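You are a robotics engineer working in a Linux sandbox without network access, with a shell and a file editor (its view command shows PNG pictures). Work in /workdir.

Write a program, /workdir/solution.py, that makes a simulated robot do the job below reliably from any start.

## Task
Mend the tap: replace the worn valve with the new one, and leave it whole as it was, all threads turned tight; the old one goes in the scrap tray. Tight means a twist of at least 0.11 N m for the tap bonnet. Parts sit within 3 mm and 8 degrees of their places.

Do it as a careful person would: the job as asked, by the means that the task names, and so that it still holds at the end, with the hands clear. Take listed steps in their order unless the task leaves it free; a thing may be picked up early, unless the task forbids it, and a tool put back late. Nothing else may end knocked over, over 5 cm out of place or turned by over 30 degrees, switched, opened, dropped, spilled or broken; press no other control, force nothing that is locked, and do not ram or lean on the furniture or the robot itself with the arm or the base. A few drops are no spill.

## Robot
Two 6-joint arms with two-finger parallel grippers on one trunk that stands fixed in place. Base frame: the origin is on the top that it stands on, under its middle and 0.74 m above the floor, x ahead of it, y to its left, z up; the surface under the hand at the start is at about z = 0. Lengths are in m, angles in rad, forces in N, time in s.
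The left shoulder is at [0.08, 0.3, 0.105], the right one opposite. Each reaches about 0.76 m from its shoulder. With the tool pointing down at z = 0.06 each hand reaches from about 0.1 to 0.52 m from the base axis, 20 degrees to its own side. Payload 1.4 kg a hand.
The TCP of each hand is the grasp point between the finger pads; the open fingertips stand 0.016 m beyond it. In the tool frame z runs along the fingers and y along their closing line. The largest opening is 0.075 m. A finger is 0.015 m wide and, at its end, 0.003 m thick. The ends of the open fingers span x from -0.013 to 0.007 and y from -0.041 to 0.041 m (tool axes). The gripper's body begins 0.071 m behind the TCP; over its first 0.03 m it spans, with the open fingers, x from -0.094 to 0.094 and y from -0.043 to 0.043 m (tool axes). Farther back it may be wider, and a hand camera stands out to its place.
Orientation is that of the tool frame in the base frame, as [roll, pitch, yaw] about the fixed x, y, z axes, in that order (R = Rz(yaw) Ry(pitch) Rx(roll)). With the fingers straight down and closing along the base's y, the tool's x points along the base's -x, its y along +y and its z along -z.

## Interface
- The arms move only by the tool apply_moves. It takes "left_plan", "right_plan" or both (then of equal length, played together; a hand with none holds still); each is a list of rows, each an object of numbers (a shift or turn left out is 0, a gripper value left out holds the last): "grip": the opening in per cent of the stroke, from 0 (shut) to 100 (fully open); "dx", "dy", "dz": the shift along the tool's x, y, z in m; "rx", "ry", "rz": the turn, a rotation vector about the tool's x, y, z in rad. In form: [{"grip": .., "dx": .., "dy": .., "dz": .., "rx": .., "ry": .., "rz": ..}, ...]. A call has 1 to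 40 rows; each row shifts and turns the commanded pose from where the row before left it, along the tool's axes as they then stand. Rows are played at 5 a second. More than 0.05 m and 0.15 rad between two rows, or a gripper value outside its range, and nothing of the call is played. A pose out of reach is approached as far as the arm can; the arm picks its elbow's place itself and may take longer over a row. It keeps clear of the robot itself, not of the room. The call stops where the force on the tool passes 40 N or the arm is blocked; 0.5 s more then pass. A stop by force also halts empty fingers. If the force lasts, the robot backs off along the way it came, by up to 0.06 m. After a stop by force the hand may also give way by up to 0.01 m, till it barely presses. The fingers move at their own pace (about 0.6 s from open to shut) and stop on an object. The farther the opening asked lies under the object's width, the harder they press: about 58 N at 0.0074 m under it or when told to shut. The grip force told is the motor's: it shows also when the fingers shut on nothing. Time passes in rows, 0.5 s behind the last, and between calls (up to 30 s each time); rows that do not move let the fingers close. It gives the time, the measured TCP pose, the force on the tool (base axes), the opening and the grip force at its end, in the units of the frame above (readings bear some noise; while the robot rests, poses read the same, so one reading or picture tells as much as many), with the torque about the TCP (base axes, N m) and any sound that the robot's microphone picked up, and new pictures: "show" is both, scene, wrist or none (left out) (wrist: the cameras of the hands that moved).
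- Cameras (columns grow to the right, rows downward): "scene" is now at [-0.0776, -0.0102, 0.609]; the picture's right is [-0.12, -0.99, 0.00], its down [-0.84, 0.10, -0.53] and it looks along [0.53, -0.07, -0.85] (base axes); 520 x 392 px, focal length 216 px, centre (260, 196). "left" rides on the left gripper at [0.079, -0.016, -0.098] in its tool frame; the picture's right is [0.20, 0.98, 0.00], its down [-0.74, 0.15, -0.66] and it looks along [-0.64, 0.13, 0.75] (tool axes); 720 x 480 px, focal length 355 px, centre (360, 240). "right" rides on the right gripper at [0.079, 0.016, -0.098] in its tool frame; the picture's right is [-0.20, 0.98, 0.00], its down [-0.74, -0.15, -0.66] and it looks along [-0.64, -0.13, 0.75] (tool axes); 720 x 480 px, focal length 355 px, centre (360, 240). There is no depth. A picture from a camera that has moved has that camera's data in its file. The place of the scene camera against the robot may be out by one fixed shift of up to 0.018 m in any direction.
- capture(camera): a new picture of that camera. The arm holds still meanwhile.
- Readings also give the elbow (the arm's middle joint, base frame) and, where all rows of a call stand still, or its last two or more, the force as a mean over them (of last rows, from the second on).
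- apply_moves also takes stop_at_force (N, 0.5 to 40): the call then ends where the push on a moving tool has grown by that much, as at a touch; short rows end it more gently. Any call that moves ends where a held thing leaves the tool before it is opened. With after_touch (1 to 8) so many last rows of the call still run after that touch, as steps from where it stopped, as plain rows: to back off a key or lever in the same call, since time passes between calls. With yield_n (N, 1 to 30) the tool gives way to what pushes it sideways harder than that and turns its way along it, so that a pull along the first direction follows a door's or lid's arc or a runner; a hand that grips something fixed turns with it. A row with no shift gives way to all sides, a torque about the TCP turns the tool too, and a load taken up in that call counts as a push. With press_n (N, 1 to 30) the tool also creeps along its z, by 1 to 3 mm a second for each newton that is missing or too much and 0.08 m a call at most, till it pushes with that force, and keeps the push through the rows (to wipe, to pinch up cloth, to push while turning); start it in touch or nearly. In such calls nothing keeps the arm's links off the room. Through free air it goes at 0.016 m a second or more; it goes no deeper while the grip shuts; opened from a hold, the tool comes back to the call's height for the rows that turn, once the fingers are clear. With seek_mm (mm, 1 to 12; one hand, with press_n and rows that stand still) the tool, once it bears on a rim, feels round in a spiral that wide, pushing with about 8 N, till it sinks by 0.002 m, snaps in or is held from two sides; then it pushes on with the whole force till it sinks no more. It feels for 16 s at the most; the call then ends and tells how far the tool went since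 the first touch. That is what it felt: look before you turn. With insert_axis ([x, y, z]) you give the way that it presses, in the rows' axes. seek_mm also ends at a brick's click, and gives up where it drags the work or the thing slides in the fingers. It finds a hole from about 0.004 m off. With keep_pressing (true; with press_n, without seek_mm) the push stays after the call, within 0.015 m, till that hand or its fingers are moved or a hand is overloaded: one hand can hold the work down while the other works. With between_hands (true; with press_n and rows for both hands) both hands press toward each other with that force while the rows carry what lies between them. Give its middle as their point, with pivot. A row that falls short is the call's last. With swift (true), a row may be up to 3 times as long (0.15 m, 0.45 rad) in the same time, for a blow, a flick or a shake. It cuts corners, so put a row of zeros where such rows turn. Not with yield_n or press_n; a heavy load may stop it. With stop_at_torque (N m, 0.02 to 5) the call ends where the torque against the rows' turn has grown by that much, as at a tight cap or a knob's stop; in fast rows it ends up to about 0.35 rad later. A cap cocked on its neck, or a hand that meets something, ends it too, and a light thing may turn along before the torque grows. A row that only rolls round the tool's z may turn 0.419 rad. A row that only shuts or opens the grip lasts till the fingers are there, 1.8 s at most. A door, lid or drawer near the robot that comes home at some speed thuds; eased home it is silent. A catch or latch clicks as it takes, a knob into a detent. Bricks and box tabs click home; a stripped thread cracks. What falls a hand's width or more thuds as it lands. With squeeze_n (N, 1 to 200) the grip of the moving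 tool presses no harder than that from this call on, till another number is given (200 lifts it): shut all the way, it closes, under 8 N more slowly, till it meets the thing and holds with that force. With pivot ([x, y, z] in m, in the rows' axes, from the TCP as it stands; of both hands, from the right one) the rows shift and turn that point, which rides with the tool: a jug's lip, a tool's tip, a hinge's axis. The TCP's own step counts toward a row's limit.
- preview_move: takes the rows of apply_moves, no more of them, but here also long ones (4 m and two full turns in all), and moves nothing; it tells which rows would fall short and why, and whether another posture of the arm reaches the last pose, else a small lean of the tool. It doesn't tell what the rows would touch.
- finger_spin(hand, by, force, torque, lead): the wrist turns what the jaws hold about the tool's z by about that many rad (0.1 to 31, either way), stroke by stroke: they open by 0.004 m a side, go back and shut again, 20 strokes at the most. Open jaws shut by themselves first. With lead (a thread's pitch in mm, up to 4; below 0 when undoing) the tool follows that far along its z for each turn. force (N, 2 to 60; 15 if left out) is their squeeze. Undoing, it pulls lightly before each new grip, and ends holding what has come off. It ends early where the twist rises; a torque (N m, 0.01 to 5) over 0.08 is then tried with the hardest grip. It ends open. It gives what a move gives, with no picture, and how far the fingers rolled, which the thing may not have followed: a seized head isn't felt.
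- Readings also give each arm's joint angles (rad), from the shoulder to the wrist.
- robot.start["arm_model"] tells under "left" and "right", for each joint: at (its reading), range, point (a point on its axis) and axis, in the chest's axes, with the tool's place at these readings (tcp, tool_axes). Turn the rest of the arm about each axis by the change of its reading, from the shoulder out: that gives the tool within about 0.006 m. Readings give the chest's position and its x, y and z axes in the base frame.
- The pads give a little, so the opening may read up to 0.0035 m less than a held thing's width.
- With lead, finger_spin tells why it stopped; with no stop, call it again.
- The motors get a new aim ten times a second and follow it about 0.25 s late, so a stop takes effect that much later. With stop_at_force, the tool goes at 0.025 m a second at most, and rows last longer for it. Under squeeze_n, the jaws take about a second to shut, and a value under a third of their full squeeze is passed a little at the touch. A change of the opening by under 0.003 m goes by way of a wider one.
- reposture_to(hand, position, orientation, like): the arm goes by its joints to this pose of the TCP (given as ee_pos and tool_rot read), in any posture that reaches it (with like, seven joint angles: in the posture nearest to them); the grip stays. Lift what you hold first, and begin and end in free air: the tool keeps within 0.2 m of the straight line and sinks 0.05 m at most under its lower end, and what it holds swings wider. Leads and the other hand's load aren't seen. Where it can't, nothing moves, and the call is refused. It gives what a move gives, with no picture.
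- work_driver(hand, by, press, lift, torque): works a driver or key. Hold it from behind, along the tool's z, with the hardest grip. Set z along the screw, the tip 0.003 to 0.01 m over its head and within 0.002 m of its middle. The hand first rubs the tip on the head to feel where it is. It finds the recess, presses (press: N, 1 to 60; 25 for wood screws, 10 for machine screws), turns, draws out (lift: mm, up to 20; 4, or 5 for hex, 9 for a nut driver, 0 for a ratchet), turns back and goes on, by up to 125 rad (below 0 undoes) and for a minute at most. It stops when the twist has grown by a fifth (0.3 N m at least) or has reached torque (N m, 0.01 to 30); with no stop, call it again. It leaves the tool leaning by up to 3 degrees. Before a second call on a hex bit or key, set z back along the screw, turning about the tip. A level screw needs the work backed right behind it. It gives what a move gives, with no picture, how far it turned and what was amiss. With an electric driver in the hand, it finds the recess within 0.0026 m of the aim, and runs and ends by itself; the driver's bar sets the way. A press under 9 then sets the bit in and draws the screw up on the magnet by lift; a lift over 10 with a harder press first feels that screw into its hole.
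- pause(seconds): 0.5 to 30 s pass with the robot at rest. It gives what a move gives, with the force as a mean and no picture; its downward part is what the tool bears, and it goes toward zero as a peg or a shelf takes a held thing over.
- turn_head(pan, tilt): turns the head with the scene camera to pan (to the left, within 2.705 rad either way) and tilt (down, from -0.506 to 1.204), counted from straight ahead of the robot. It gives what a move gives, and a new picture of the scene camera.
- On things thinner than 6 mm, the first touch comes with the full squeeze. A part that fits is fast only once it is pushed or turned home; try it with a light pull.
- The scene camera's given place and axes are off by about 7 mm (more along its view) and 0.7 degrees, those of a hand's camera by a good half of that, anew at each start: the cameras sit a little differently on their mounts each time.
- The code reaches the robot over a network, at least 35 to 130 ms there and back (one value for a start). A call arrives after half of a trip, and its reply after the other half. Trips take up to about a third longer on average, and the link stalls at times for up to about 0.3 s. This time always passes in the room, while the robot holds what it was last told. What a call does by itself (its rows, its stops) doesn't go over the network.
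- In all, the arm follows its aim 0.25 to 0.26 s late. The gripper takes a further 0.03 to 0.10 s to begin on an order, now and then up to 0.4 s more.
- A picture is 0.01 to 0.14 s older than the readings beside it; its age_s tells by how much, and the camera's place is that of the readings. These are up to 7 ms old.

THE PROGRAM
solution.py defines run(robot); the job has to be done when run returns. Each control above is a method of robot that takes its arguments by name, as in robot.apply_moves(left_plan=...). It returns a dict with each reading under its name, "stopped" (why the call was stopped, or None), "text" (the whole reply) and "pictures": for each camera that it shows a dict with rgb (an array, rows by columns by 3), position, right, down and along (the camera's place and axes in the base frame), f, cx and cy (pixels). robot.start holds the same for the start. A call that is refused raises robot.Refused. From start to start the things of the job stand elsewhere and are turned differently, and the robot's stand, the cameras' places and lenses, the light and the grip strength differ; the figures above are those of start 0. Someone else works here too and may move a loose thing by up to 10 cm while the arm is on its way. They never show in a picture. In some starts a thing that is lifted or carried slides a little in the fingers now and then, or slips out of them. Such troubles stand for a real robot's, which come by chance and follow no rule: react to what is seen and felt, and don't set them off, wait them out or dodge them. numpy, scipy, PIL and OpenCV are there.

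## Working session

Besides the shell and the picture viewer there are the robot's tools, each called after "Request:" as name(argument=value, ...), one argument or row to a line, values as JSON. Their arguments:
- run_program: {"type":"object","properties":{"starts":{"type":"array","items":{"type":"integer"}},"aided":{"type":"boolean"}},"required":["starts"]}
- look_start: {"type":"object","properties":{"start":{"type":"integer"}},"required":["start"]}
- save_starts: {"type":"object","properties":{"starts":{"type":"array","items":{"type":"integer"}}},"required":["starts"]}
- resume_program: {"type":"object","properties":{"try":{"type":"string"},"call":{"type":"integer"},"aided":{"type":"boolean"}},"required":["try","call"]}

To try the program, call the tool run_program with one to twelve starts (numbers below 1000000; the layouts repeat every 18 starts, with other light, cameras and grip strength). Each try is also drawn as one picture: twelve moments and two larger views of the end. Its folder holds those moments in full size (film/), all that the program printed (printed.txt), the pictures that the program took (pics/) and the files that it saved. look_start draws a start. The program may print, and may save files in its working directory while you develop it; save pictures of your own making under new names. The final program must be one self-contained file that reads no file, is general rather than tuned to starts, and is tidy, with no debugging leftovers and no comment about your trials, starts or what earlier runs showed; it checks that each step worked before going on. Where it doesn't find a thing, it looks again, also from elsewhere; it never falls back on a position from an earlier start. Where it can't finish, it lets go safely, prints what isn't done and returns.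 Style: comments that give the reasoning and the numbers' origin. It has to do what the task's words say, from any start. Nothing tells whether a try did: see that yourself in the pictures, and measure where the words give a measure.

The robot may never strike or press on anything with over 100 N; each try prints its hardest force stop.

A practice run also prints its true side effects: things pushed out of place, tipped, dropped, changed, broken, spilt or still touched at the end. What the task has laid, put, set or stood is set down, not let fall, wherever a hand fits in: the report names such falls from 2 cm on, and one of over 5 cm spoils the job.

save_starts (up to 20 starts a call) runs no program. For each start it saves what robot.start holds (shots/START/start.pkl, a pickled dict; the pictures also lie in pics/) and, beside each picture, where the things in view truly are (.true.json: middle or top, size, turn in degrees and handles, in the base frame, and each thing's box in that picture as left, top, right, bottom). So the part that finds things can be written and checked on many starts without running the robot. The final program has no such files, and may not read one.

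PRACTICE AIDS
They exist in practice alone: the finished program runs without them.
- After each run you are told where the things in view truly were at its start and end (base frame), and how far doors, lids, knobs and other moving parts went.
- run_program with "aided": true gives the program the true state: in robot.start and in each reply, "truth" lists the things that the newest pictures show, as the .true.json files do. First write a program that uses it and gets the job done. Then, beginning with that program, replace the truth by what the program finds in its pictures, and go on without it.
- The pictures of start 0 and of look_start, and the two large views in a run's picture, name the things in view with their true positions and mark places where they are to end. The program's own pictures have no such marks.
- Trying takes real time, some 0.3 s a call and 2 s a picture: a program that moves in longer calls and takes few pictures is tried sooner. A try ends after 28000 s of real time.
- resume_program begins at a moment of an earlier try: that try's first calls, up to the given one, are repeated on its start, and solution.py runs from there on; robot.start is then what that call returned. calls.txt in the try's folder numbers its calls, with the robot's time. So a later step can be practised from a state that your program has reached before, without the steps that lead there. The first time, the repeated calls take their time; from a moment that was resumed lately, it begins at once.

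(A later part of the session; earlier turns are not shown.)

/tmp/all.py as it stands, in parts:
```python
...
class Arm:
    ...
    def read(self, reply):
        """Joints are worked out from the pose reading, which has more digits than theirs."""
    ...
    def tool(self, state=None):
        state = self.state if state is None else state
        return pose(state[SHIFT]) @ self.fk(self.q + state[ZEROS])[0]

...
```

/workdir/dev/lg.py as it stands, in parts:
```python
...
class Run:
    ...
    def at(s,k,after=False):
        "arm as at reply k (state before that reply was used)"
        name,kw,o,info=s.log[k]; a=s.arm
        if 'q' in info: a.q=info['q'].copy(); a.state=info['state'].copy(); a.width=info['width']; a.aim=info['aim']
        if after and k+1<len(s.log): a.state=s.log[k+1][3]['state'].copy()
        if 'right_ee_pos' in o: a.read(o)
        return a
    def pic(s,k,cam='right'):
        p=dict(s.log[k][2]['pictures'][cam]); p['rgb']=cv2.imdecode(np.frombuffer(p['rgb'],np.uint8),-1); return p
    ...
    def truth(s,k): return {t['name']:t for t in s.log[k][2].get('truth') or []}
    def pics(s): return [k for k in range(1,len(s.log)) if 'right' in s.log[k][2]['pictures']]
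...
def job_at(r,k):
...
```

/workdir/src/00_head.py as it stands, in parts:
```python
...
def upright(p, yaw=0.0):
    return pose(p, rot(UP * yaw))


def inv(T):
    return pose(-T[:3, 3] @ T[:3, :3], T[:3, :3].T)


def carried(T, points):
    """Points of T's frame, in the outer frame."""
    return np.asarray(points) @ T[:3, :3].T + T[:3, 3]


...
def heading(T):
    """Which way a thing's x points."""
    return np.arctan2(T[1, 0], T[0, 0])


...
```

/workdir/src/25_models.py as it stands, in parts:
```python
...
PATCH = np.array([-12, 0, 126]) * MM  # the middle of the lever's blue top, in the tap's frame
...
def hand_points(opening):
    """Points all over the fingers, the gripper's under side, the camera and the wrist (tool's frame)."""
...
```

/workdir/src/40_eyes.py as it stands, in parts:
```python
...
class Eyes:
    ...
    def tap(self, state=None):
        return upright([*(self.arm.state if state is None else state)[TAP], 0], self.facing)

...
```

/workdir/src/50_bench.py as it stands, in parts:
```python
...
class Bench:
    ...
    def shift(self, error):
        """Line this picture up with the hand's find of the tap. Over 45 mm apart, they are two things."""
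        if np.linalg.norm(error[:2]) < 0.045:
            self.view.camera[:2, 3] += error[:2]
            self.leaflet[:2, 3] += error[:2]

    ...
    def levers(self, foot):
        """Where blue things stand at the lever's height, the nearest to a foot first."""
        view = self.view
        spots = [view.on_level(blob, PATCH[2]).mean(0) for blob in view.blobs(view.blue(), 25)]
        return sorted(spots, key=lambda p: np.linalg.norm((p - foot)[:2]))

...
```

```bash
cd /workdir; cat > /tmp/a.py <<'E'
exec(open('/workdir/dev/lg.py').read())
r=Run('032_start2')
last=None
for k in range(1,len(r.log)):
    t=r.truth(k)
    for n in t:
        if 'leaflet' in n:
            c=np.array(t[n].get('centre') or t[n].get('middle'))
            if last is None or np.linalg.norm(c-last)>0.001:
                a=r.at(k); print(k,n,c*1000,r.log[k][3]['stack'],a.tool()[:3,3]*1000, t[n]); last=c
print(r.log[5][3].keys())
j,v=job_at(r,r.pics()[10]); print(j.bench.leaflet)
E
python3 /tmp/a.py; grep -n "" runs/032_start2/log.txt | sed -n '1,5p'
```

```text
1 pulley leaflet [565. 360. 133.] ['__init__'] [ 396.4 -296.   124.6] {'name': 'pulley leaflet', 'centre': [0.565, 0.36, 0.133], 'size': [0.42, 0.193, 0.265], 'yaw': -90.0, 'tilt': 0, 'foot_top_z': [0.0, 0.265]}
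1 tap leaflet [ 497. -109.  133.] ['__init__'] [ 396.4 -296.   124.6] {'name': 'tap leaflet', 'centre': [0.497, -0.109, 0.133], 'size': [0.42, 0.193, 0.265], 'yaw': -80.0, 'tilt': 0, 'foot_top_z': [0.0, 0.265]}
2 pulley leaflet [565. 360. 133.] ['mend', 'persist', 'survey', 'snap'] [ 396.4 -296.   124.6] {'name': 'pulley leaflet', 'centre': [0.565, 0.36, 0.133], 'size': [0.42, 0.193, 0.265], 'yaw': -90.0, 'tilt': 0, 'foot_top_z': [0.0, 0.265]}
2 tap leaflet [ 497. -109.  133.] ['mend', 'persist', 'survey', 'snap'] [ 396.4 -296.   124.6] {'name': 'tap leaflet', 'centre': [0.497, -0.109, 0.133], 'size': [0.42, 0.193, 0.265], 'yaw': -80.0, 'tilt': 0, 'foot_top_z': [0.0, 0.265]}
3 pulley leaflet [565. 360. 133.] ['mend', 'persist', 'survey', 'find_tap', 'travel', 'follow', 'play'] [ 143.2 -144.1  190. ] {'name': 'pulley leaflet', 'centre': [0.565, 0.36, 0.133], 'size': [0.42, 0.193, 0.265], 'yaw': -90.0, 'tilt': 0, 'foot_top_z': [0.0, 0.265]}
3 tap leaflet [ 497. -109.  133.] ['mend', 'persist', 'survey', 'find_tap', 'travel', 'follow', 'play'] [ 143.2 -144.1  190. ] {'name': 'tap leaflet', 'centre': [0.497, -0.109, 0.133], 'size': [0.42, 0.193, 0.265], 'yaw': -80.0, 'tilt': 0, 'foot_top_z': [0.0, 0.265]}
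4 pulley leaflet [565. 360. 133.] ['mend', 'persist', 'survey', 'find_tap', 'snap'] [ 143.2 -144.1  190. ] {'name': 'pulley leaflet', 'centre': [0.565, 0.36, 0.133], 'size': [0.42, 0.193, 0.265], 'yaw': -90.0, 'tilt': 0, 'foot_top_z': [0.0, 0.265]}
4 tap leaflet [ 497. -109.  133.] ['mend', 'persist', 'survey', 'find_tap', 'snap'] [ 143.2 -144.1  190. ] {'name': 'tap leaflet', 'centre': [0.497, -0.109, 0.133], 'size': [0.42, 0.193, 0.265], 'yaw': -80.0, 'tilt': 0, 'foot_top_z': [0.0, 0.265]}
5 pulley leaflet [565. 360. 133.] ['mend', 'persist', 'survey', 'travel', 'follow', 'play'] [ 147.5 -159.6  160.1] {'name': 'pulley leaflet', 'centre': [0.565, 0.36, 0.133], 'size': [0.42, 0.193, 0.265], 'yaw': -90.0, 'tilt': 0, 'foot_top_z': [0.0, 0.265]}
5 tap leaflet [ 497. -109.  133.] ['mend', 'persist', 'survey', 'travel', 'follow', 'play'] [ 147.5 -159.6  160.1] {'name': 'tap leaflet', 'centre': [0.497, -0.109, 0.133], 'size': [0.42, 0.193, 0.265], 'yaw': -80.0, 'tilt': 0, 'foot_top_z': [0.0, 0.265]}
6 pulley leaflet [565. 360. 133.] ['mend', 'persist', 'survey', 'snap'] [ 147.5 -159.6  160.1] {'name': 'pulley leaflet', 'centre': [0.565, 0.36, 0.133], 'size': [0.42, 0.193, 0.265], 'yaw': -90.0, 'tilt': 0, 'foot_top_z': [0.0, 0.265]}
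6 tap leaflet [ 497. -109.  133.] ['mend', 'persist', 'survey', 'snap'] [ 147.5 -159.6  160.1] {'name': 'tap leaflet', 'centre': [0.497, -0.109, 0.133], 'size': [0.42, 0.193, 0.265], 'yaw': -80.0, 'tilt': 0, 'foot_top_z': [0.0, 0.265]}
7 pulley leaflet [565. 360. 133.] ['mend', 'persist', 'survey', 'travel', 'follow', 'play'] [ 128.3 -187.2  159.5] {'name': 'pulley leaflet', 'centre': [0.565, 0.36, 0.133], 'size': [0.42, 0.193, 0.265], 'yaw': -90.0, 'tilt': 0, 'foot_top_z': [0.0, 0.265]}
9 tap leaflet [ 497. -109.  133.] ['mend', 'persist', 'survey', 'travel', 'follow', 'play'] [ 45.9  -1.7 159.4] {'name': 'tap leaflet', 'centre': [0.497, -0.109, 0.133], 'size': [0.42, 0.193, 0.265], 'yaw': -80.0, 'tilt': 0, 'foot_top_z': [0.0, 0.265]}
10 pulley leaflet [565. 360. 133.] ['mend', 'persist', 'survey', 'snap'] [ 45.9  -1.7 159.4] {'name': 'pulley leaflet', 'centre': [0.565, 0.36, 0.133], 'size': [0.42, 0.193, 0.265], 'yaw': -90.0, 'tilt': 0, 'foot_top_z': [0.0, 0.265]}
10 tap leaflet [ 497. -109.  133.] ['mend', 'persist', 'survey', 'snap'] [ 45.9  -1.7 159.4] {'name': 'tap leaflet', 'centre': [0.497, -0.109, 0.133], 'size': [0.42, 0.193, 0.265], 'yaw': -80.0, 'tilt': 0, 'foot_top_z': [0.0, 0.265]}
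11 pulley leaflet [565. 360. 133.] ['mend', 'persist', 'survey', 'travel', 'follow', 'play'] [ 147.  -157.   159.6] {'name': 'pulley leaflet', 'centre': [0.565, 0.36, 0.133], 'size': [0.42, 0.193, 0.265], 'yaw': -90.0, 'tilt': 0, 'foot_top_z': [0.0, 0.265]}
11 tap leaflet [ 497. -109.  133.] ['mend', 'persist', 'survey', 'travel', 'follow', 'play'] [ 147.  -157.   159.6] {'name': 'tap leaflet', 'centre': [0.497, -0.109, 0.133], 'size': [0.42, 0.193, 0.265], 'yaw': -80.0, 'tilt': 0, 'foot_top_z': [0.0, 0.265]}
12 pulley leaflet [565. 360. 133.] ['mend', 'persist', 'survey', 'snap'] [ 147.  -157.   159.6] {'name': 'pulley leaflet', 'centre': [0.565, 0.36, 0.133], 'size': [0.42, 0.193, 0.265], 'yaw': -90.0, 'tilt': 0, 'foot_top_z': [0.0, 0.265]}
12 tap leaflet [ 497. -109.  133.] ['mend', 'persist', 'survey', 'snap'] [ 147.  -157.   159.6] {'name': 'tap leaflet', 'centre': [0.497, -0.109, 0.133], 'size': [0.42, 0.193, 0.265], 'yaw': -80.0, 'tilt': 0, 'foot_top_z': [0.0, 0.265]}
13 pulley leaflet [565. 360. 133.] ['mend', 'persist', 'survey', 'travel', 'follow', 'play'] [ 146.6 -158.   161.3] {'name': 'pulley leaflet', 'centre': [0.565, 0.36, 0.133], 'size': [0.42, 0.193, 0.265], 'yaw': -90.0, 'tilt': 0, 'foot_top_z': [0.0, 0.265]}
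13 tap leaflet [ 497. -109.  133.] ['mend', 'persist', 'survey', 'travel', 'follow', 'play'] [ 146.6 -158.   161.3] {'name': 'tap leaflet', 'centre': [0.497, -0.109, 0.133], 'size': [0.42, 0.193, 0.265], 'yaw': -80.0, 'tilt': 0, 'foot_top_z': [0.0, 0.265]}
14 pulley leaflet [565. 360. 133.] ['mend', 'persist', 'survey', 'snap'] [ 146.6 -158.   161.3] {'name': 'pulley leaflet', 'centre': [0.565, 0.36, 0.133], 'size': [0.42, 0.193, 0.265], 'yaw': -90.0, 'tilt': 0, 'foot_top_z': [0.0, 0.265]}
17 tap leaflet [ 497. -109.  133.] ['mend', 'persist', 'remove', 'take_off', 'grip_on_tap', 'look', 'snap'] [ 145.3 -160.8  140.6] {'name': 'tap leaflet', 'centre': [0.497, -0.109, 0.133], 'size': [0.42, 0.193, 0.265], 'yaw': -80.0, 'tilt': 0, 'foot_top_z': [0.0, 0.265]}
18 pulley leaflet [565. 360. 133.] ['mend', 'persist', 'remove', 'take_off', 'grip_on_tap', 'move', 'follow', 'play'] [ 144.6 -161.1  130.9] {'name': 'pulley leaflet', 'centre': [0.565, 0.36, 0.133], 'size': [0.42, 0.193, 0.265], 'yaw': -90.0, 'tilt': 0, 'foot_top_z': [0.0, 0.265]}
18 tap leaflet [ 497. -109.  133.] ['mend', 'persist', 'remove', 'take_off', 'grip_on_tap', 'move', 'follow', 'play'] [ 144.6 -161.1  130.9] {'name': 'tap leaflet', 'centre': [0.497, -0.109, 0.133], 'size': [0.42, 0.193, 0.265], 'yaw': -80.0, 'tilt': 0, 'foot_top_z': [0.0, 0.265]}
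19 pulley leaflet [565. 360. 133.] ['mend', 'persist', 'remove', 'take_off', 'grip_on_tap', 'close_on', 'relax', 'play'] [ 144.5 -161.6  131.1] {'name': 'pulley leaflet', 'centre': [0.565, 0.36, 0.133], 'size': [0.42, 0.193, 0.265], 'yaw': -90.0, 'tilt': 0, 'foot_top_z': [0.0, 0.265]}
19 tap leaflet [ 497. -109.  133.] ['mend', 'persist', 'remove', 'take_off', 'grip_on_tap', 'close_on', 'relax', 'play'] [ 144.5 -161.6  131.1] {'name': 'tap leaflet', 'centre': [0.497, -0.109, 0.133], 'size': [0.42, 0.193, 0.265], 'yaw': -80.0, 'tilt': 0, 'foot_top_z': [0.0, 0.265]}
20 pulley leaflet [565. 360. 133.] ['mend', 'persist', 'remove', 'take_off', 'move', 'follow', 'play'] [ 143.9 -162.3  147.5] {'name': 'pulley leaflet', 'centre': [0.565, 0.36, 0.133], 'size': [0.42, 0.193, 0.265], 'yaw': -90.0, 'tilt': 0, 'foot_top_z': [0.0, 0.265]}
20 tap leaflet [ 497. -109.  133.] ['mend', 'persist', 'remove', 'take_off', 'move', 'follow', 'play'] [ 143.9 -162.3  147.5] {'name': 'tap leaflet', 'centre': [0.497, -0.109, 0.133], 'size': [0.42, 0.193, 0.265], 'yaw': -80.0, 'tilt': 0, 'foot_top_z': [0.0, 0.265]}
21 pulley leaflet [565. 360. 133.] ['mend', 'persist', 'remove', 'take_off', 'travel', 'follow', 'play'] [ 142.5 -163.1  159.5] {'name': 'pulley leaflet', 'centre': [0.565, 0.36, 0.133], 'size': [0.42, 0.193, 0.265], 'yaw': -90.0, 'tilt': 0, 'foot_top_z': [0.0, 0.265]}
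21 tap leaflet [ 497. -109.  133.] ['mend', 'persist', 'remove', 'take_off', 'travel', 'follow', 'play'] [ 142.5 -163.1  159.5] {'name': 'tap leaflet', 'centre': [0.497, -0.109, 0.133], 'size': [0.42, 0.193, 0.265], 'yaw': -80.0, 'tilt': 0, 'foot_top_z': [0.0, 0.265]}
22 pulley leaflet [565. 360. 133.] ['mend', 'persist', 'remove', 'take_off', 'look', 'look', 'snap'] [ 142.5 -163.1  159.5] {'name': 'pulley leaflet', 'centre': [0.565, 0.36, 0.133], 'size': [0.42, 0.193, 0.265], 'yaw': -90.0, 'tilt': 0, 'foot_top_z': [0.0, 0.265]}
22 tap leaflet [ 497. -109.  133.] ['mend', 'persist', 'remove', 'take_off', 'look', 'look', 'snap'] [ 142.5 -163.1  159.5] {'name': 'tap leaflet', 'centre': [0.497, -0.109, 0.133], 'size': [0.42, 0.193, 0.265], 'yaw': -80.0, 'tilt': 0, 'foot_top_z': [0.0, 0.265]}
23 pulley leaflet [565. 360. 133.] ['mend', 'persist', 'remove', 'park', 'put', 'choose', 'reaches'] [ 142.5 -163.1  159.5] {'name': 'pulley leaflet', 'centre': [0.565, 0.36, 0.133], 'size': [0.42, 0.193, 0.265], 'yaw': -90.0, 'tilt': 0, 'foot_top_z': [0.0, 0.265]}
23 tap leaflet [ 497. -109.  133.] ['mend', 'persist', 'remove', 'park', 'put', 'choose', 'reaches'] [ 142.5 -163.1  159.5] {'name': 'tap leaflet', 'centre': [0.497, -0.109, 0.133], 'size': [0.42, 0.193, 0.265], 'yaw': -80.0, 'tilt': 0, 'foot_top_z': [0.0, 0.265]}
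24 pulley leaflet [565. 360. 133.] ['mend', 'persist', 'remove', 'park', 'look_down', 'travel', 'follow', 'play'] [ 249.1 -100.7  161.2] {'name': 'pulley leaflet', 'centre': [0.565, 0.36, 0.133], 'size': [0.42, 0.193, 0.265], 'yaw': -90.0, 'tilt': 0, 'foot_top_z': [0.0, 0.265]}
24 tap leaflet [ 497. -109.  133.] ['mend', 'persist', 'remove', 'park', 'look_down', 'travel', 'follow', 'play'] [ 249.1 -100.7  161.2] {'name': 'tap leaflet', 'centre': [0.497, -0.109, 0.133], 'size': [0.42, 0.193, 0.265], 'yaw': -80.0, 'tilt': 0, 'foot_top_z': [0.0, 0.265]}
25 pulley leaflet [565. 360. 133.] ['mend', 'persist', 'remove', 'park', 'look_down', 'look', 'look', 'snap'] [ 249.1 -100.7  161.2] {'name': 'pulley leaflet', 'centre': [0.565, 0.36, 0.133], 'size': [0.42, 0.193, 0.265], 'yaw': -90.0, 'tilt': 0, 'foot_top_z': [0.0, 0.265]}
25 tap leaflet [ 497. -109.  133.] ['mend', 'persist', 'remove', 'park', 'look_down', 'look', 'look', 'snap'] [ 249.1 -100.7  161.2] {'name': 'tap leaflet', 'centre': [0.497, -0.109, 0.133], 'size': [0.42, 0.193, 0.265], 'yaw': -80.0, 'tilt': 0, 'foot_top_z': [0.0, 0.265]}
26 pulley leaflet [565. 360. 133.] ['mend', 'persist', 'remove', 'park', '_set_down', '_topple', 'reaches'] [ 249.1 -100.7  161.2] {'name': 'pulley leaflet', 'centre': [0.565, 0.36, 0.133], 'size': [0.42, 0.193, 0.265], 'yaw': -90.0, 'tilt': 0, 'foot_top_z': [0.0, 0.265]}
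26 tap leaflet [ 497. -109.  133.] ['mend', 'persist', 'remove', 'park', '_set_down', '_topple', 'reaches'] [ 249.1 -100.7  161.2] {'name': 'tap leaflet', 'centre': [0.497, -0.109, 0.133], 'size': [0.42, 0.193, 0.265], 'yaw': -80.0, 'tilt': 0, 'foot_top_z': [0.0, 0.265]}
27 pulley leaflet [565. 360. 133.] ['mend', 'persist', 'remove', 'park', '_set_down', '_topple', 'travel', 'follow', 'play'] [ 249.5 -103.   198.2] {'name': 'pulley leaflet', 'centre': [0.565, 0.36, 0.133], 'size': [0.42, 0.193, 0.265], 'yaw': -90.0, 'tilt': 0, 'foot_top_z': [0.0, 0.265]}
27 tap leaflet [ 497. -109.  133.] ['mend', 'persist', 'remove', 'park', '_set_down', '_topple', 'travel', 'follow', 'play'] [ 249.5 -103.   198.2] {'name': 'tap leaflet', 'centre': [0.497, -0.109, 0.133], 'size': [0.42, 0.193, 0.265], 'yaw': -80.0, 'tilt': 0, 'foot_top_z': [0.0, 0.265]}
28 pulley leaflet [565. 360. 133.] ['mend', 'persist', 'remove', 'park', '_set_down', '_topple', 'move', 'follow', 'play'] [ 251.8 -101.5   68.1] {'name': 'pulley leaflet', 'centre': [0.565, 0.36, 0.133], 'size': [0.42, 0.193, 0.265], 'yaw': -90.0, 'tilt': 0, 'foot_top_z': [0.0, 0.265]}
28 tap leaflet [ 497. -109.  133.] ['mend', 'persist', 'remove', 'park', '_set_down', '_topple', 'move', 'follow', 'play'] [ 251.8 -101.5   68.1] {'name': 'tap leaflet', 'centre': [0.497, -0.109, 0.133], 'size': [0.42, 0.193, 0.265], 'yaw': -80.0, 'tilt': 0, 'foot_top_z': [0.0, 0.265]}
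29 pulley leaflet [565. 360. 133.] ['mend', 'persist', 'remove', 'park', '_set_down', '_topple', 'grip', 'play'] [ 251.7 -101.7   68.6] {'name': 'pulley leaflet', 'centre': [0.565, 0.36, 0.133], 'size': [0.42, 0.193, 0.265], 'yaw': -90.0, 'tilt': 0, 'foot_top_z': [0.0, 0.265]}
29 tap leaflet [ 497. -109.  133.] ['mend', 'persist', 'remove', 'park', '_set_down', '_topple', 'grip', 'play'] [ 251.7 -101.7   68.6] {'name': 'tap leaflet', 'centre': [0.497, -0.109, 0.133], 'size': [0.42, 0.193, 0.265], 'yaw': -80.0, 'tilt': 0, 'foot_top_z': [0.0, 0.265]}
30 pulley leaflet [565. 360. 133.] ['mend', 'persist', 'remove', 'park', '_set_down', '_topple', 'grip', 'play'] [ 251.6 -101.7   68.6] {'name': 'pulley leaflet', 'centre': [0.565, 0.36, 0.133], 'size': [0.42, 0.193, 0.265], 'yaw': -90.0, 'tilt': 0, 'foot_top_z': [0.0, 0.265]}
30 tap leaflet [ 497. -109.  133.] ['mend', 'persist', 'remove', 'park', '_set_down', '_topple', 'grip', 'play'] [ 251.6 -101.7   68.6] {'name': 'tap leaflet', 'centre': [0.497, -0.109, 0.133], 'size': [0.42, 0.193, 0.265], 'yaw': -80.0, 'tilt': 0, 'foot_top_z': [0.0, 0.265]}
31 pulley leaflet [565. 360. 133.] ['mend', 'persist', 'remove', 'park', '_set_down', '_topple', 'move', 'follow', 'play'] [ 251.1 -101.8  110.6] {'name': 'pulley leaflet', 'centre': [0.565, 0.36, 0.133], 'size': [0.42, 0.193, 0.265], 'yaw': -90.0, 'tilt': 0, 'foot_top_z': [0.0, 0.265]}
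31 tap leaflet [ 497. -109.  133.] ['mend', 'persist', 'remove', 'park', '_set_down', '_topple', 'move', 'follow', 'play'] [ 251.1 -101.8  110.6] {'name': 'tap leaflet', 'centre': [0.497, -0.109, 0.133], 'size': [0.42, 0.193, 0.265], 'yaw': -80.0, 'tilt': 0, 'foot_top_z': [0.0, 0.265]}
32 pulley leaflet [565. 360. 133.] ['mend', 'persist', 'remove', 'park', '_set_down', '_topple', 'grip', 'play'] [ 250.  -101.6  113.7] {'name': 'pulley leaflet', 'centre': [0.565, 0.36, 0.133], 'size': [0.42, 0.193, 0.265], 'yaw': -90.0, 'tilt': 0, 'foot_top_z': [0.0, 0.265]}
32 tap leaflet [ 497. -109.  133.] ['mend', 'persist', 'remove', 'park', '_set_down', '_topple', 'grip', 'play'] [ 250.  -101.6  113.7] {'name': 'tap leaflet', 'centre': [0.497, -0.109, 0.133], 'size': [0.42, 0.193, 0.265], 'yaw': -80.0, 'tilt': 0, 'foot_top_z': [0.0, 0.265]}
33 pulley leaflet [565. 360. 133.] ['mend', 'persist', 'remove', 'park', '_set_down', '_topple', 'travel', 'follow', 'play'] [ 247.6 -100.5  179.8] {'name': 'pulley leaflet', 'centre': [0.565, 0.36, 0.133], 'size': [0.42, 0.193, 0.265], 'yaw': -90.0, 'tilt': 0, 'foot_top_z': [0.0, 0.265]}
33 tap leaflet [ 497. -109.  133.] ['mend', 'persist', 'remove', 'park', '_set_down', '_topple', 'travel', 'follow', 'play'] [ 247.6 -100.5  179.8] {'name': 'tap leaflet', 'centre': [0.497, -0.109, 0.133], 'size': [0.42, 0.193, 0.265], 'yaw': -80.0, 'tilt': 0, 'foot_top_z': [0.0, 0.265]}
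34 pulley leaflet [565. 360. 133.] ['mend', 'persist', 'recover', 'free_hand', 'let_go', 'relax', 'play'] [ 247.4 -100.3  179.8] {'name': 'pulley leaflet', 'centre': [0.565, 0.36, 0.133], 'size': [0.42, 0.193, 0.265], 'yaw': -90.0, 'tilt': 0, 'foot_top_z': [0.0, 0.265]}
< truncated lines 58-1272 >
...end', 'persist', 'install', 'pick_up', 'look', 'look', 'snap'] [ 394.3 -331.7   35.9] {'name': 'tap leaflet', 'centre': [0.512, -0.105, 0.133], 'size': [0.42, 0.193, 0.265], 'yaw': -81.0, 'tilt': 0, 'foot_top_z': [0.0, 0.265]}
872 pulley leaflet [565. 360. 133.] ['mend', 'give_up', 'free_hand', 'park', 'put', 'roomy', 'choose', 'reaches'] [ 394.3 -331.7   35.9] {'name': 'pulley leaflet', 'centre': [0.565, 0.36, 0.133], 'size': [0.42, 0.193, 0.265], 'yaw': -90.0, 'tilt': 0, 'foot_top_z': [0.0, 0.265]}
872 tap leaflet [ 512. -105.  133.] ['mend', 'give_up', 'free_hand', 'park', 'put', 'roomy', 'choose', 'reaches'] [ 394.3 -331.7   35.9] {'name': 'tap leaflet', 'centre': [0.512, -0.105, 0.133], 'size': [0.42, 0.193, 0.265], 'yaw': -81.0, 'tilt': 0, 'foot_top_z': [0.0, 0.265]}
873 pulley leaflet [565. 360. 133.] ['mend', 'give_up', 'free_hand', 'park', 'put', 'roomy', 'choose', 'reaches'] [ 394.3 -331.7   35.9] {'name': 'pulley leaflet', 'centre': [0.565, 0.36, 0.133], 'size': [0.42, 0.193, 0.265], 'yaw': -90.0, 'tilt': 0, 'foot_top_z': [0.0, 0.265]}
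873 tap leaflet [ 512. -105.  133.] ['mend', 'give_up', 'free_hand', 'park', 'put', 'roomy', 'choose', 'reaches'] [ 394.3 -331.7   35.9] {'name': 'tap leaflet', 'centre': [0.512, -0.105, 0.133], 'size': [0.42, 0.193, 0.265], 'yaw': -81.0, 'tilt': 0, 'foot_top_z': [0.0, 0.265]}
874 pulley leaflet [565. 360. 133.] ['mend', 'give_up', 'free_hand', 'park', 'put', 'roomy', 'choose', 'reaches'] [ 394.3 -331.7   35.9] {'name': 'pulley leaflet', 'centre': [0.565, 0.36, 0.133], 'size': [0.42, 0.193, 0.265], 'yaw': -90.0, 'tilt': 0, 'foot_top_z': [0.0, 0.265]}
874 tap leaflet [ 512. -105.  133.] ['mend', 'give_up', 'free_hand', 'park', 'put', 'roomy', 'choose', 'reaches'] [ 394.3 -331.7   35.9] {'name': 'tap leaflet', 'centre': [0.512, -0.105, 0.133], 'size': [0.42, 0.193, 0.265], 'yaw': -81.0, 'tilt': 0, 'foot_top_z': [0.0, 0.265]}
875 pulley leaflet [565. 360. 133.] ['mend', 'give_up', 'free_hand', 'park', 'put', 'roomy', 'choose', 'reaches'] [ 394.3 -331.7   35.9] {'name': 'pulley leaflet', 'centre': [0.565, 0.36, 0.133], 'size': [0.42, 0.193, 0.265], 'yaw': -90.0, 'tilt': 0, 'foot_top_z': [0.0, 0.265]}
875 tap leaflet [ 512. -105.  133.] ['mend', 'give_up', 'free_hand', 'park', 'put', 'roomy', 'choose', 'reaches'] [ 394.3 -331.7   35.9] {'name': 'tap leaflet', 'centre': [0.512, -0.105, 0.133], 'size': [0.42, 0.193, 0.265], 'yaw': -81.0, 'tilt': 0, 'foot_top_z': [0.0, 0.265]}
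876 pulley leaflet [565. 360. 133.] ['mend', 'give_up', 'free_hand', 'park', 'put', 'roomy', 'choose', 'reaches'] [ 394.3 -331.7   35.9] {'name': 'pulley leaflet', 'centre': [0.565, 0.36, 0.133], 'size': [0.42, 0.193, 0.265], 'yaw': -90.0, 'tilt': 0, 'foot_top_z': [0.0, 0.265]}
876 tap leaflet [ 512. -105.  133.] ['mend', 'give_up', 'free_hand', 'park', 'put', 'roomy', 'choose', 'reaches'] [ 394.3 -331.7   35.9] {'name': 'tap leaflet', 'centre': [0.512, -0.105, 0.133], 'size': [0.42, 0.193, 0.265], 'yaw': -81.0, 'tilt': 0, 'foot_top_z': [0.0, 0.265]}
877 pulley leaflet [565. 360. 133.] ['mend', 'give_up', 'free_hand', 'park', 'put', 'roomy', 'choose', 'reaches'] [ 394.3 -331.7   35.9] {'name': 'pulley leaflet', 'centre': [0.565, 0.36, 0.133], 'size': [0.42, 0.193, 0.265], 'yaw': -90.0, 'tilt': 0, 'foot_top_z': [0.0, 0.265]}
877 tap leaflet [ 512. -105.  133.] ['mend', 'give_up', 'free_hand', 'park', 'put', 'roomy', 'choose', 'reaches'] [ 394.3 -331.7   35.9] {'name': 'tap leaflet', 'centre': [0.512, -0.105, 0.133], 'size': [0.42, 0.193, 0.265], 'yaw': -81.0, 'tilt': 0, 'foot_top_z': [0.0, 0.265]}
878 pulley leaflet [565. 360. 133.] ['mend', 'give_up', 'free_hand', 'park', 'put', 'roomy', 'choose', 'reaches'] [ 394.3 -331.7   35.9] {'name': 'pulley leaflet', 'centre': [0.565, 0.36, 0.133], 'size': [0.42, 0.193, 0.265], 'yaw': -90.0, 'tilt': 0, 'foot_top_z': [0.0, 0.265]}
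878 tap leaflet [ 512. -105.  133.] ['mend', 'give_up', 'free_hand', 'park', 'put', 'roomy', 'choose', 'reaches'] [ 394.3 -331.7   35.9] {'name': 'tap leaflet', 'centre': [0.512, -0.105, 0.133], 'size': [0.42, 0.193, 0.265], 'yaw': -81.0, 'tilt': 0, 'foot_top_z': [0.0, 0.265]}
879 pulley leaflet [565. 360. 133.] ['mend', 'give_up', 'free_hand', 'park', 'put', 'roomy', 'choose', 'reaches'] [ 394.3 -331.7   35.9] {'name': 'pulley leaflet', 'centre': [0.565, 0.36, 0.133], 'size': [0.42, 0.193, 0.265], 'yaw': -90.0, 'tilt': 0, 'foot_top_z': [0.0, 0.265]}
879 tap leaflet [ 512. -105.  133.] ['mend', 'give_up', 'free_hand', 'park', 'put', 'roomy', 'choose', 'reaches'] [ 394.3 -331.7   35.9] {'name': 'tap leaflet', 'centre': [0.512, -0.105, 0.133], 'size': [0.42, 0.193, 0.265], 'yaw': -81.0, 'tilt': 0, 'foot_top_z': [0.0, 0.265]}
880 pulley leaflet [565. 360. 133.] ['mend', 'give_up', 'free_hand', 'park', 'put', 'choose', 'reaches'] [ 394.3 -331.7   35.9] {'name': 'pulley leaflet', 'centre': [0.565, 0.36, 0.133], 'size': [0.42, 0.193, 0.265], 'yaw': -90.0, 'tilt': 0, 'foot_top_z': [0.0, 0.265]}
880 tap leaflet [ 512. -105.  133.] ['mend', 'give_up', 'free_hand', 'park', 'put', 'choose', 'reaches'] [ 394.3 -331.7   35.9] {'name': 'tap leaflet', 'centre': [0.512, -0.105, 0.133], 'size': [0.42, 0.193, 0.265], 'yaw': -81.0, 'tilt': 0, 'foot_top_z': [0.0, 0.265]}
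881 pulley leaflet [565. 360. 133.] ['mend', 'give_up', 'free_hand', 'park', 'look_down', 'travel', 'follow', 'play'] [ 400.6 -328.5  161.1] {'name': 'pulley leaflet', 'centre': [0.565, 0.36, 0.133], 'size': [0.42, 0.193, 0.265], 'yaw': -90.0, 'tilt': 0, 'foot_top_z': [0.0, 0.265]}
881 tap leaflet [ 512. -105.  133.] ['mend', 'give_up', 'free_hand', 'park', 'look_down', 'travel', 'follow', 'play'] [ 400.6 -328.5  161.1] {'name': 'tap leaflet', 'centre': [0.512, -0.105, 0.133], 'size': [0.42, 0.193, 0.265], 'yaw': -81.0, 'tilt': 0, 'foot_top_z': [0.0, 0.265]}
882 pulley leaflet [565. 360. 133.] ['mend', 'give_up', 'free_hand', 'park', 'look_down', 'look', 'look', 'snap'] [ 400.6 -328.5  161.1] {'name': 'pulley leaflet', 'centre': [0.565, 0.36, 0.133], 'size': [0.42, 0.193, 0.265], 'yaw': -90.0, 'tilt': 0, 'foot_top_z': [0.0, 0.265]}
882 tap leaflet [ 512. -105.  133.] ['mend', 'give_up', 'free_hand', 'park', 'look_down', 'look', 'look', 'snap'] [ 400.6 -328.5  161.1] {'name': 'tap leaflet', 'centre': [0.512, -0.105, 0.133], 'size': [0.42, 0.193, 0.265], 'yaw': -81.0, 'tilt': 0, 'foot_top_z': [0.0, 0.265]}
883 pulley leaflet [565. 360. 133.] ['mend', 'give_up', 'free_hand', 'park', '_set_down', 'set_down', 'travel', 'follow', 'play'] [ 393.9 -330.   159.9] {'name': 'pulley leaflet', 'centre': [0.565, 0.36, 0.133], 'size': [0.42, 0.193, 0.265], 'yaw': -90.0, 'tilt': 0, 'foot_top_z': [0.0, 0.265]}
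883 tap leaflet [ 512. -105.  133.] ['mend', 'give_up', 'free_hand', 'park', '_set_down', 'set_down', 'travel', 'follow', 'play'] [ 393.9 -330.   159.9] {'name': 'tap leaflet', 'centre': [0.512, -0.105, 0.133], 'size': [0.42, 0.193, 0.265], 'yaw': -81.0, 'tilt': 0, 'foot_top_z': [0.0, 0.265]}
884 pulley leaflet [565. 360. 133.] ['mend', 'give_up', 'free_hand', 'park', '_set_down', 'set_down', 'move', 'follow', 'play'] [ 390.7 -330.6   34.3] {'name': 'pulley leaflet', 'centre': [0.565, 0.36, 0.133], 'size': [0.42, 0.193, 0.265], 'yaw': -90.0, 'tilt': 0, 'foot_top_z': [0.0, 0.265]}
884 tap leaflet [ 512. -105.  133.] ['mend', 'give_up', 'free_hand', 'park', '_set_down', 'set_down', 'move', 'follow', 'play'] [ 390.7 -330.6   34.3] {'name': 'tap leaflet', 'centre': [0.512, -0.105, 0.133], 'size': [0.42, 0.193, 0.265], 'yaw': -81.0, 'tilt': 0, 'foot_top_z': [0.0, 0.265]}
885 pulley leaflet [565. 360. 133.] ['mend', 'give_up', 'free_hand', 'park', '_set_down', 'set_down', 'look', 'look', 'snap'] [ 390.7 -330.6   34.3] {'name': 'pulley leaflet', 'centre': [0.565, 0.36, 0.133], 'size': [0.42, 0.193, 0.265], 'yaw': -90.0, 'tilt': 0, 'foot_top_z': [0.0, 0.265]}
885 tap leaflet [ 512. -105.  133.] ['mend', 'give_up', 'free_hand', 'park', '_set_down', 'set_down', 'look', 'look', 'snap'] [ 390.7 -330.6   34.3] {'name': 'tap leaflet', 'centre': [0.512, -0.105, 0.133], 'size': [0.42, 0.193, 0.265], 'yaw': -81.0, 'tilt': 0, 'foot_top_z': [0.0, 0.265]}
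886 pulley leaflet [565. 360. 133.] ['mend', 'give_up', 'free_hand', 'park', '_set_down', 'set_down', 'lower', 'move', 'follow', 'play'] [ 393.1 -330.4   27.6] {'name': 'pulley leaflet', 'centre': [0.565, 0.36, 0.133], 'size': [0.42, 0.193, 0.265], 'yaw': -90.0, 'tilt': 0, 'foot_top_z': [0.0, 0.265]}
886 tap leaflet [ 512. -105.  133.] ['mend', 'give_up', 'free_hand', 'park', '_set_down', 'set_down', 'lower', 'move', 'follow', 'play'] [ 393.1 -330.4   27.6] {'name': 'tap leaflet', 'centre': [0.512, -0.105, 0.133], 'size': [0.42, 0.193, 0.265], 'yaw': -81.0, 'tilt': 0, 'foot_top_z': [0.0, 0.265]}
887 pulley leaflet [565. 360. 133.] ['mend', 'give_up', 'free_hand', 'park', '_set_down', 'set_down', 'lower', 'move', 'follow', 'play'] [ 392.6 -330.3   21.6] {'name': 'pulley leaflet', 'centre': [0.565, 0.36, 0.133], 'size': [0.42, 0.193, 0.265], 'yaw': -90.0, 'tilt': 0, 'foot_top_z': [0.0, 0.265]}
887 tap leaflet [ 512. -105.  133.] ['mend', 'give_up', 'free_hand', 'park', '_set_down', 'set_down', 'lower', 'move', 'follow', 'play'] [ 392.6 -330.3   21.6] {'name': 'tap leaflet', 'centre': [0.512, -0.105, 0.133], 'size': [0.42, 0.193, 0.265], 'yaw': -81.0, 'tilt': 0, 'foot_top_z': [0.0, 0.265]}
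888 pulley leaflet [565. 360. 133.] ['mend', 'give_up', 'free_hand', 'park', '_set_down', 'set_down', 'lower', 'move', 'follow', 'play'] [ 393.2 -330.7   16.9] {'name': 'pulley leaflet', 'centre': [0.565, 0.36, 0.133], 'size': [0.42, 0.193, 0.265], 'yaw': -90.0, 'tilt': 0, 'foot_top_z': [0.0, 0.265]}
888 tap leaflet [ 512. -105.  133.] ['mend', 'give_up', 'free_hand', 'park', '_set_down', 'set_down', 'lower', 'move', 'follow', 'play'] [ 393.2 -330.7   16.9] {'name': 'tap leaflet', 'centre': [0.512, -0.105, 0.133], 'size': [0.42, 0.193, 0.265], 'yaw': -81.0, 'tilt': 0, 'foot_top_z': [0.0, 0.265]}
889 pulley leaflet [565. 360. 133.] ['mend', 'give_up', 'free_hand', 'park', '_set_down', 'set_down', 'let_go', 'relax', 'play'] [ 393.3 -330.6   17.3] {'name': 'pulley leaflet', 'centre': [0.565, 0.36, 0.133], 'size': [0.42, 0.193, 0.265], 'yaw': -90.0, 'tilt': 0, 'foot_top_z': [0.0, 0.265]}
889 tap leaflet [ 512. -105.  133.] ['mend', 'give_up', 'free_hand', 'park', '_set_down', 'set_down', 'let_go', 'relax', 'play'] [ 393.3 -330.6   17.3] {'name': 'tap leaflet', 'centre': [0.512, -0.105, 0.133], 'size': [0.42, 0.193, 0.265], 'yaw': -81.0, 'tilt': 0, 'foot_top_z': [0.0, 0.265]}
890 pulley leaflet [565. 360. 133.] ['mend', 'give_up', 'free_hand', 'park', '_set_down', 'set_down', 'let_go', 'grip', 'play'] [ 393.5 -330.7   17.5] {'name': 'pulley leaflet', 'centre': [0.565, 0.36, 0.133], 'size': [0.42, 0.193, 0.265], 'yaw': -90.0, 'tilt': 0, 'foot_top_z': [0.0, 0.265]}
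890 tap leaflet [ 512. -105.  133.] ['mend', 'give_up', 'free_hand', 'park', '_set_down', 'set_down', 'let_go', 'grip', 'play'] [ 393.5 -330.7   17.5] {'name': 'tap leaflet', 'centre': [0.512, -0.105, 0.133], 'size': [0.42, 0.193, 0.265], 'yaw': -81.0, 'tilt': 0, 'foot_top_z': [0.0, 0.265]}
891 pulley leaflet [565. 360. 133.] ['mend', 'give_up', 'free_hand', 'park', '_set_down', 'set_down', 'move', 'follow', 'play'] [ 393.  -330.7   40.3] {'name': 'pulley leaflet', 'centre': [0.565, 0.36, 0.133], 'size': [0.42, 0.193, 0.265], 'yaw': -90.0, 'tilt': 0, 'foot_top_z': [0.0, 0.265]}
891 tap leaflet [ 512. -105.  133.] ['mend', 'give_up', 'free_hand', 'park', '_set_down', 'set_down', 'move', 'follow', 'play'] [ 393.  -330.7   40.3] {'name': 'tap leaflet', 'centre': [0.512, -0.105, 0.133], 'size': [0.42, 0.193, 0.265], 'yaw': -81.0, 'tilt': 0, 'foot_top_z': [0.0, 0.265]}
892 pulley leaflet [565. 360. 133.] ['mend', 'give_up', 'free_hand', 'park', '_set_down', 'set_down', 'search', 'find', 'views', 'look', 'snap'] [ 393.  -330.7   40.3] {'name': 'pulley leaflet', 'centre': [0.565, 0.36, 0.133], 'size': [0.42, 0.193, 0.265], 'yaw': -90.0, 'tilt': 0, 'foot_top_z': [0.0, 0.265]}
892 tap leaflet [ 512. -105.  133.] ['mend', 'give_up', 'free_hand', 'park', '_set_down', 'set_down', 'search', 'find', 'views', 'look', 'snap'] [ 393.  -330.7   40.3] {'name': 'tap leaflet', 'centre': [0.512, -0.105, 0.133], 'size': [0.42, 0.193, 0.265], 'yaw': -81.0, 'tilt': 0, 'foot_top_z': [0.0, 0.265]}
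893 pulley leaflet [565. 360. 133.] ['mend', 'give_up', 'free_hand', 'park', '_set_down', 'set_down', 'search', 'find', 'views', 'travel', 'follow', 'play'] [ 327.6 -215.4  160.8] {'name': 'pulley leaflet', 'centre': [0.565, 0.36, 0.133], 'size': [0.42, 0.193, 0.265], 'yaw': -90.0, 'tilt': 0, 'foot_top_z': [0.0, 0.265]}
893 tap leaflet [ 512. -105.  133.] ['mend', 'give_up', 'free_hand', 'park', '_set_down', 'set_down', 'search', 'find', 'views', 'travel', 'follow', 'play'] [ 327.6 -215.4  160.8] {'name': 'tap leaflet', 'centre': [0.512, -0.105, 0.133], 'size': [0.42, 0.193, 0.265], 'yaw': -81.0, 'tilt': 0, 'foot_top_z': [0.0, 0.265]}
894 pulley leaflet [565. 360. 133.] ['mend', 'give_up', 'free_hand', 'park', '_set_down', 'set_down', 'search', 'find', 'views', 'look', 'snap'] [ 327.6 -215.4  160.8] {'name': 'pulley leaflet', 'centre': [0.565, 0.36, 0.133], 'size': [0.42, 0.193, 0.265], 'yaw': -90.0, 'tilt': 0, 'foot_top_z': [0.0, 0.265]}
894 tap leaflet [ 512. -105.  133.] ['mend', 'give_up', 'free_hand', 'park', '_set_down', 'set_down', 'search', 'find', 'views', 'look', 'snap'] [ 327.6 -215.4  160.8] {'name': 'tap leaflet', 'centre': [0.512, -0.105, 0.133], 'size': [0.42, 0.193, 0.265], 'yaw': -81.0, 'tilt': 0, 'foot_top_z': [0.0, 0.265]}
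895 pulley leaflet [565. 360. 133.] ['mend', 'give_up', 'free_hand', 'travel', 'follow', 'play'] [ 327.2 -215.3  160.7] {'name': 'pulley leaflet', 'centre': [0.565, 0.36, 0.133], 'size': [0.42, 0.193, 0.265], 'yaw': -90.0, 'tilt': 0, 'foot_top_z': [0.0, 0.265]}
895 tap leaflet [ 512. -105.  133.] ['mend', 'give_up', 'free_hand', 'travel', 'follow', 'play'] [ 327.2 -215.3  160.7] {'name': 'tap leaflet', 'centre': [0.512, -0.105, 0.133], 'size': [0.42, 0.193, 0.265], 'yaw': -81.0, 'tilt': 0, 'foot_top_z': [0.0, 0.265]}
896 pulley leaflet [565. 360. 133.] ['mend', 'travel', 'follow', 'play'] [ 326.8 -214.9  219.5] {'name': 'pulley leaflet', 'centre': [0.565, 0.36, 0.133], 'size': [0.42, 0.193, 0.265], 'yaw': -90.0, 'tilt': 0, 'foot_top_z': [0.0, 0.265]}
896 tap leaflet [ 512. -105.  133.] ['mend', 'travel', 'follow', 'play'] [ 326.8 -214.9  219.5] {'name': 'tap leaflet', 'centre': [0.512, -0.105, 0.133], 'size': [0.42, 0.193, 0.265], 'yaw': -81.0, 'tilt': 0, 'foot_top_z': [0.0, 0.265]}
dict_keys(['stack', 'state', 'q', 'aim', 'width', 'held', 'places', 'parts'])
[[ 1.  -0.2  0.   0.4]
 [ 0.2  1.   0.  -0.1]
 [ 0.   0.   1.   0. ]
 [ 0.   0.   0.   1. ]]
1:[1] survey  t=0
2:[2]    cal fing 1 0.93 [ 1.2  1.1  1.9  2.6 -9.4  0.8]
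3:[2] find_tap  t=0
4:[4]    cal fing 1 0.91 [-0.   0.1  0.1 -0.  -0.9 -1.7]
5:[4]    cal tap 1 0.60 [ 0.4  1.3  0.2 -3.1 15.8 22.6]
```

```bash
cd /workdir; cat > /tmp/a.py <<'E'
exec(open('/workdir/dev/lg.py').read())
r=Run('032_start2')
last=None
for k in range(1,len(r.log)):
    t=r.truth(k).get('tap leaflet')
    if t:
        c=np.array(t['centre'])
        if last is None or np.linalg.norm(c-last)>0.001:
            a=r.at(k); print(k,c*1000,t['yaw'],r.log[k][3]['stack'][2:],a.tool()[:3,3]*1000); last=c
j,v=job_at(r,r.pics()[10]); print(j.bench.leaflet[:3,3]*1000,np.degrees(heading(j.bench.leaflet)))
E
python3 /tmp/a.py | head -12
```

```text
1 [ 497. -109.  133.] -80.0 [] [ 396.4 -296.   124.6]
651 [ 505. -106.  133.] -80.0 ['install', 'pick_up', 'move', 'follow', 'play'] [355.6 -62.   25.1]
653 [ 508. -106.  133.] -80.0 ['install', 'pick_up', 'trim', 'play'] [351.5 -63.   21.7]
655 [ 510. -105.  133.] -80.0 ['install', 'pick_up', 'trim', 'play'] [351.3 -63.2  19.2]
656 [ 511. -105.  133.] -81.0 ['install', 'pick_up', 'trim', 'play'] [350.8 -63.6  18.1]
667 [ 512. -105.  133.] -81.0 ['install', 'pick_up', 'close_on', 'relax', 'play'] [350.2 -63.4  18.3]
[ 424. -130.    0.] 9.0
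```

```bash
cd /workdir; cat > /tmp/a.py <<'E'
exec(open('/workdir/dev/lg.py').read())
import re
for d in sorted(glob.glob('runs/03[12]_start*'))+sorted(glob.glob('runs/022_start*'))[:6]:
    try: r=Run(d[5:])
    except Exception as e: continue
    t=r.truth(1).get('tap leaflet')
    if not t: continue
    k=r.pics()[9]
    j,v=job_at(r,k)
    spot=j.bench.levers(j.arm.points[0])[0]
    j.bench.shift(carried(j.eyes.tap(),PATCH)-spot)
    L=upright([*t['centre'][:2],0],np.radians(t['yaw']+90))
    est=carried(inv(L),carried(j.bench.leaflet,[[0,-.15,0],[0,.15,0]]))[:,0]*1000
    print(d,t['centre'],t['yaw'],t['size'],'est foot in leaflet frame',est)
r=Run('032_start2'); a=r.at(651); T=a.tool(); print(np.round(T,3)); 
t=r.truth(1)['tap leaflet']; L=upright([*t['centre'][:2],0],np.radians(t['yaw']+90))
P=carried(inv(L),carried(T,hand_points(0.044)))*1000
for z in range(0,260,20):
    m=(P[:,2]>=z)&(P[:,2]<z+20)
    if m.any(): print(z,P[m,0].max().round())
cv2.imwrite('/tmp/l.png',np.hstack([cv2.resize(r.pic(1,'scene')['rgb'],(637,480)),r.pic(650)['rgb']])[...,::-1])
E
python3 /tmp/a.py | head -42; ls runs/032_start2 runs/032_start2/film
```

```text
runs/031_start13 [0.583, -0.143, 0.133] -92.0 [0.42, 0.193, 0.265] est foot in leaflet frame [-87.  -89.6]
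runs/031_start2 [0.497, -0.109, 0.133] -80.0 [0.42, 0.193, 0.265] est foot in leaflet frame [-91.  -85.7]
runs/031_start4 [0.557, -0.125, 0.133] -110.0 [0.42, 0.193, 0.265] est foot in leaflet frame [-90.5 -93.1]
runs/031_start9 [0.596, -0.121, 0.133] -70.0 [0.42, 0.193, 0.265] est foot in leaflet frame [-90.6 -95.9]
runs/032_start13 [0.583, -0.143, 0.133] -92.0 [0.42, 0.193, 0.265] est foot in leaflet frame [-87.2 -89.8]
runs/032_start2 [0.497, -0.109, 0.133] -80.0 [0.42, 0.193, 0.265] est foot in leaflet frame [-91.2 -85.9]
runs/032_start5 [0.498, -0.117, 0.133] -96.0 [0.42, 0.193, 0.265] est foot in leaflet frame [-92.1 -92.1]
runs/022_start37 [0.581, -0.163, 0.133] -92.0 [0.42, 0.193, 0.265] est foot in leaflet frame [-89.5 -92.1]
runs/022_start38 [0.497, -0.109, 0.133] -80.0 [0.42, 0.193, 0.265] est foot in leaflet frame [-100.2 -102.9]
runs/022_start39 [0.509, -0.141, 0.133] -75.0 [0.42, 0.193, 0.265] est foot in leaflet frame [-95.8 -95.8]
runs/022_start40 [0.557, -0.125, 0.133] -110.0 [0.42, 0.193, 0.265] est foot in leaflet frame [-95.4 -98. ]
[[ 0.4 -0.8 -0.4  0.4]
 [-0.7 -0.6  0.5 -0.1]
 [-0.6  0.1 -0.8  0. ]
 [ 0.   0.   0.   1. ]]
0 -108.0
20 -78.0
40 -71.0
60 -62.0
80 -56.0
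100 -60.0
120 -38.0
140 -35.0
160 -23.0
180 -20.0
200 -7.0
220 -4.0
240 -17.0
runs/032_start2:
calls.txt
film
film.png
log.pkl
log.txt
pics
printed.txt
solution.py

runs/032_start2/film:
00_0s.png
01_29s.png
02_77s.png
03_128s.png
04_184s.png
05_310s.png
06_439s.png
07_689s.png
08_819s.png
09_980s.png
10_1223s.png
11_1377s.png
```

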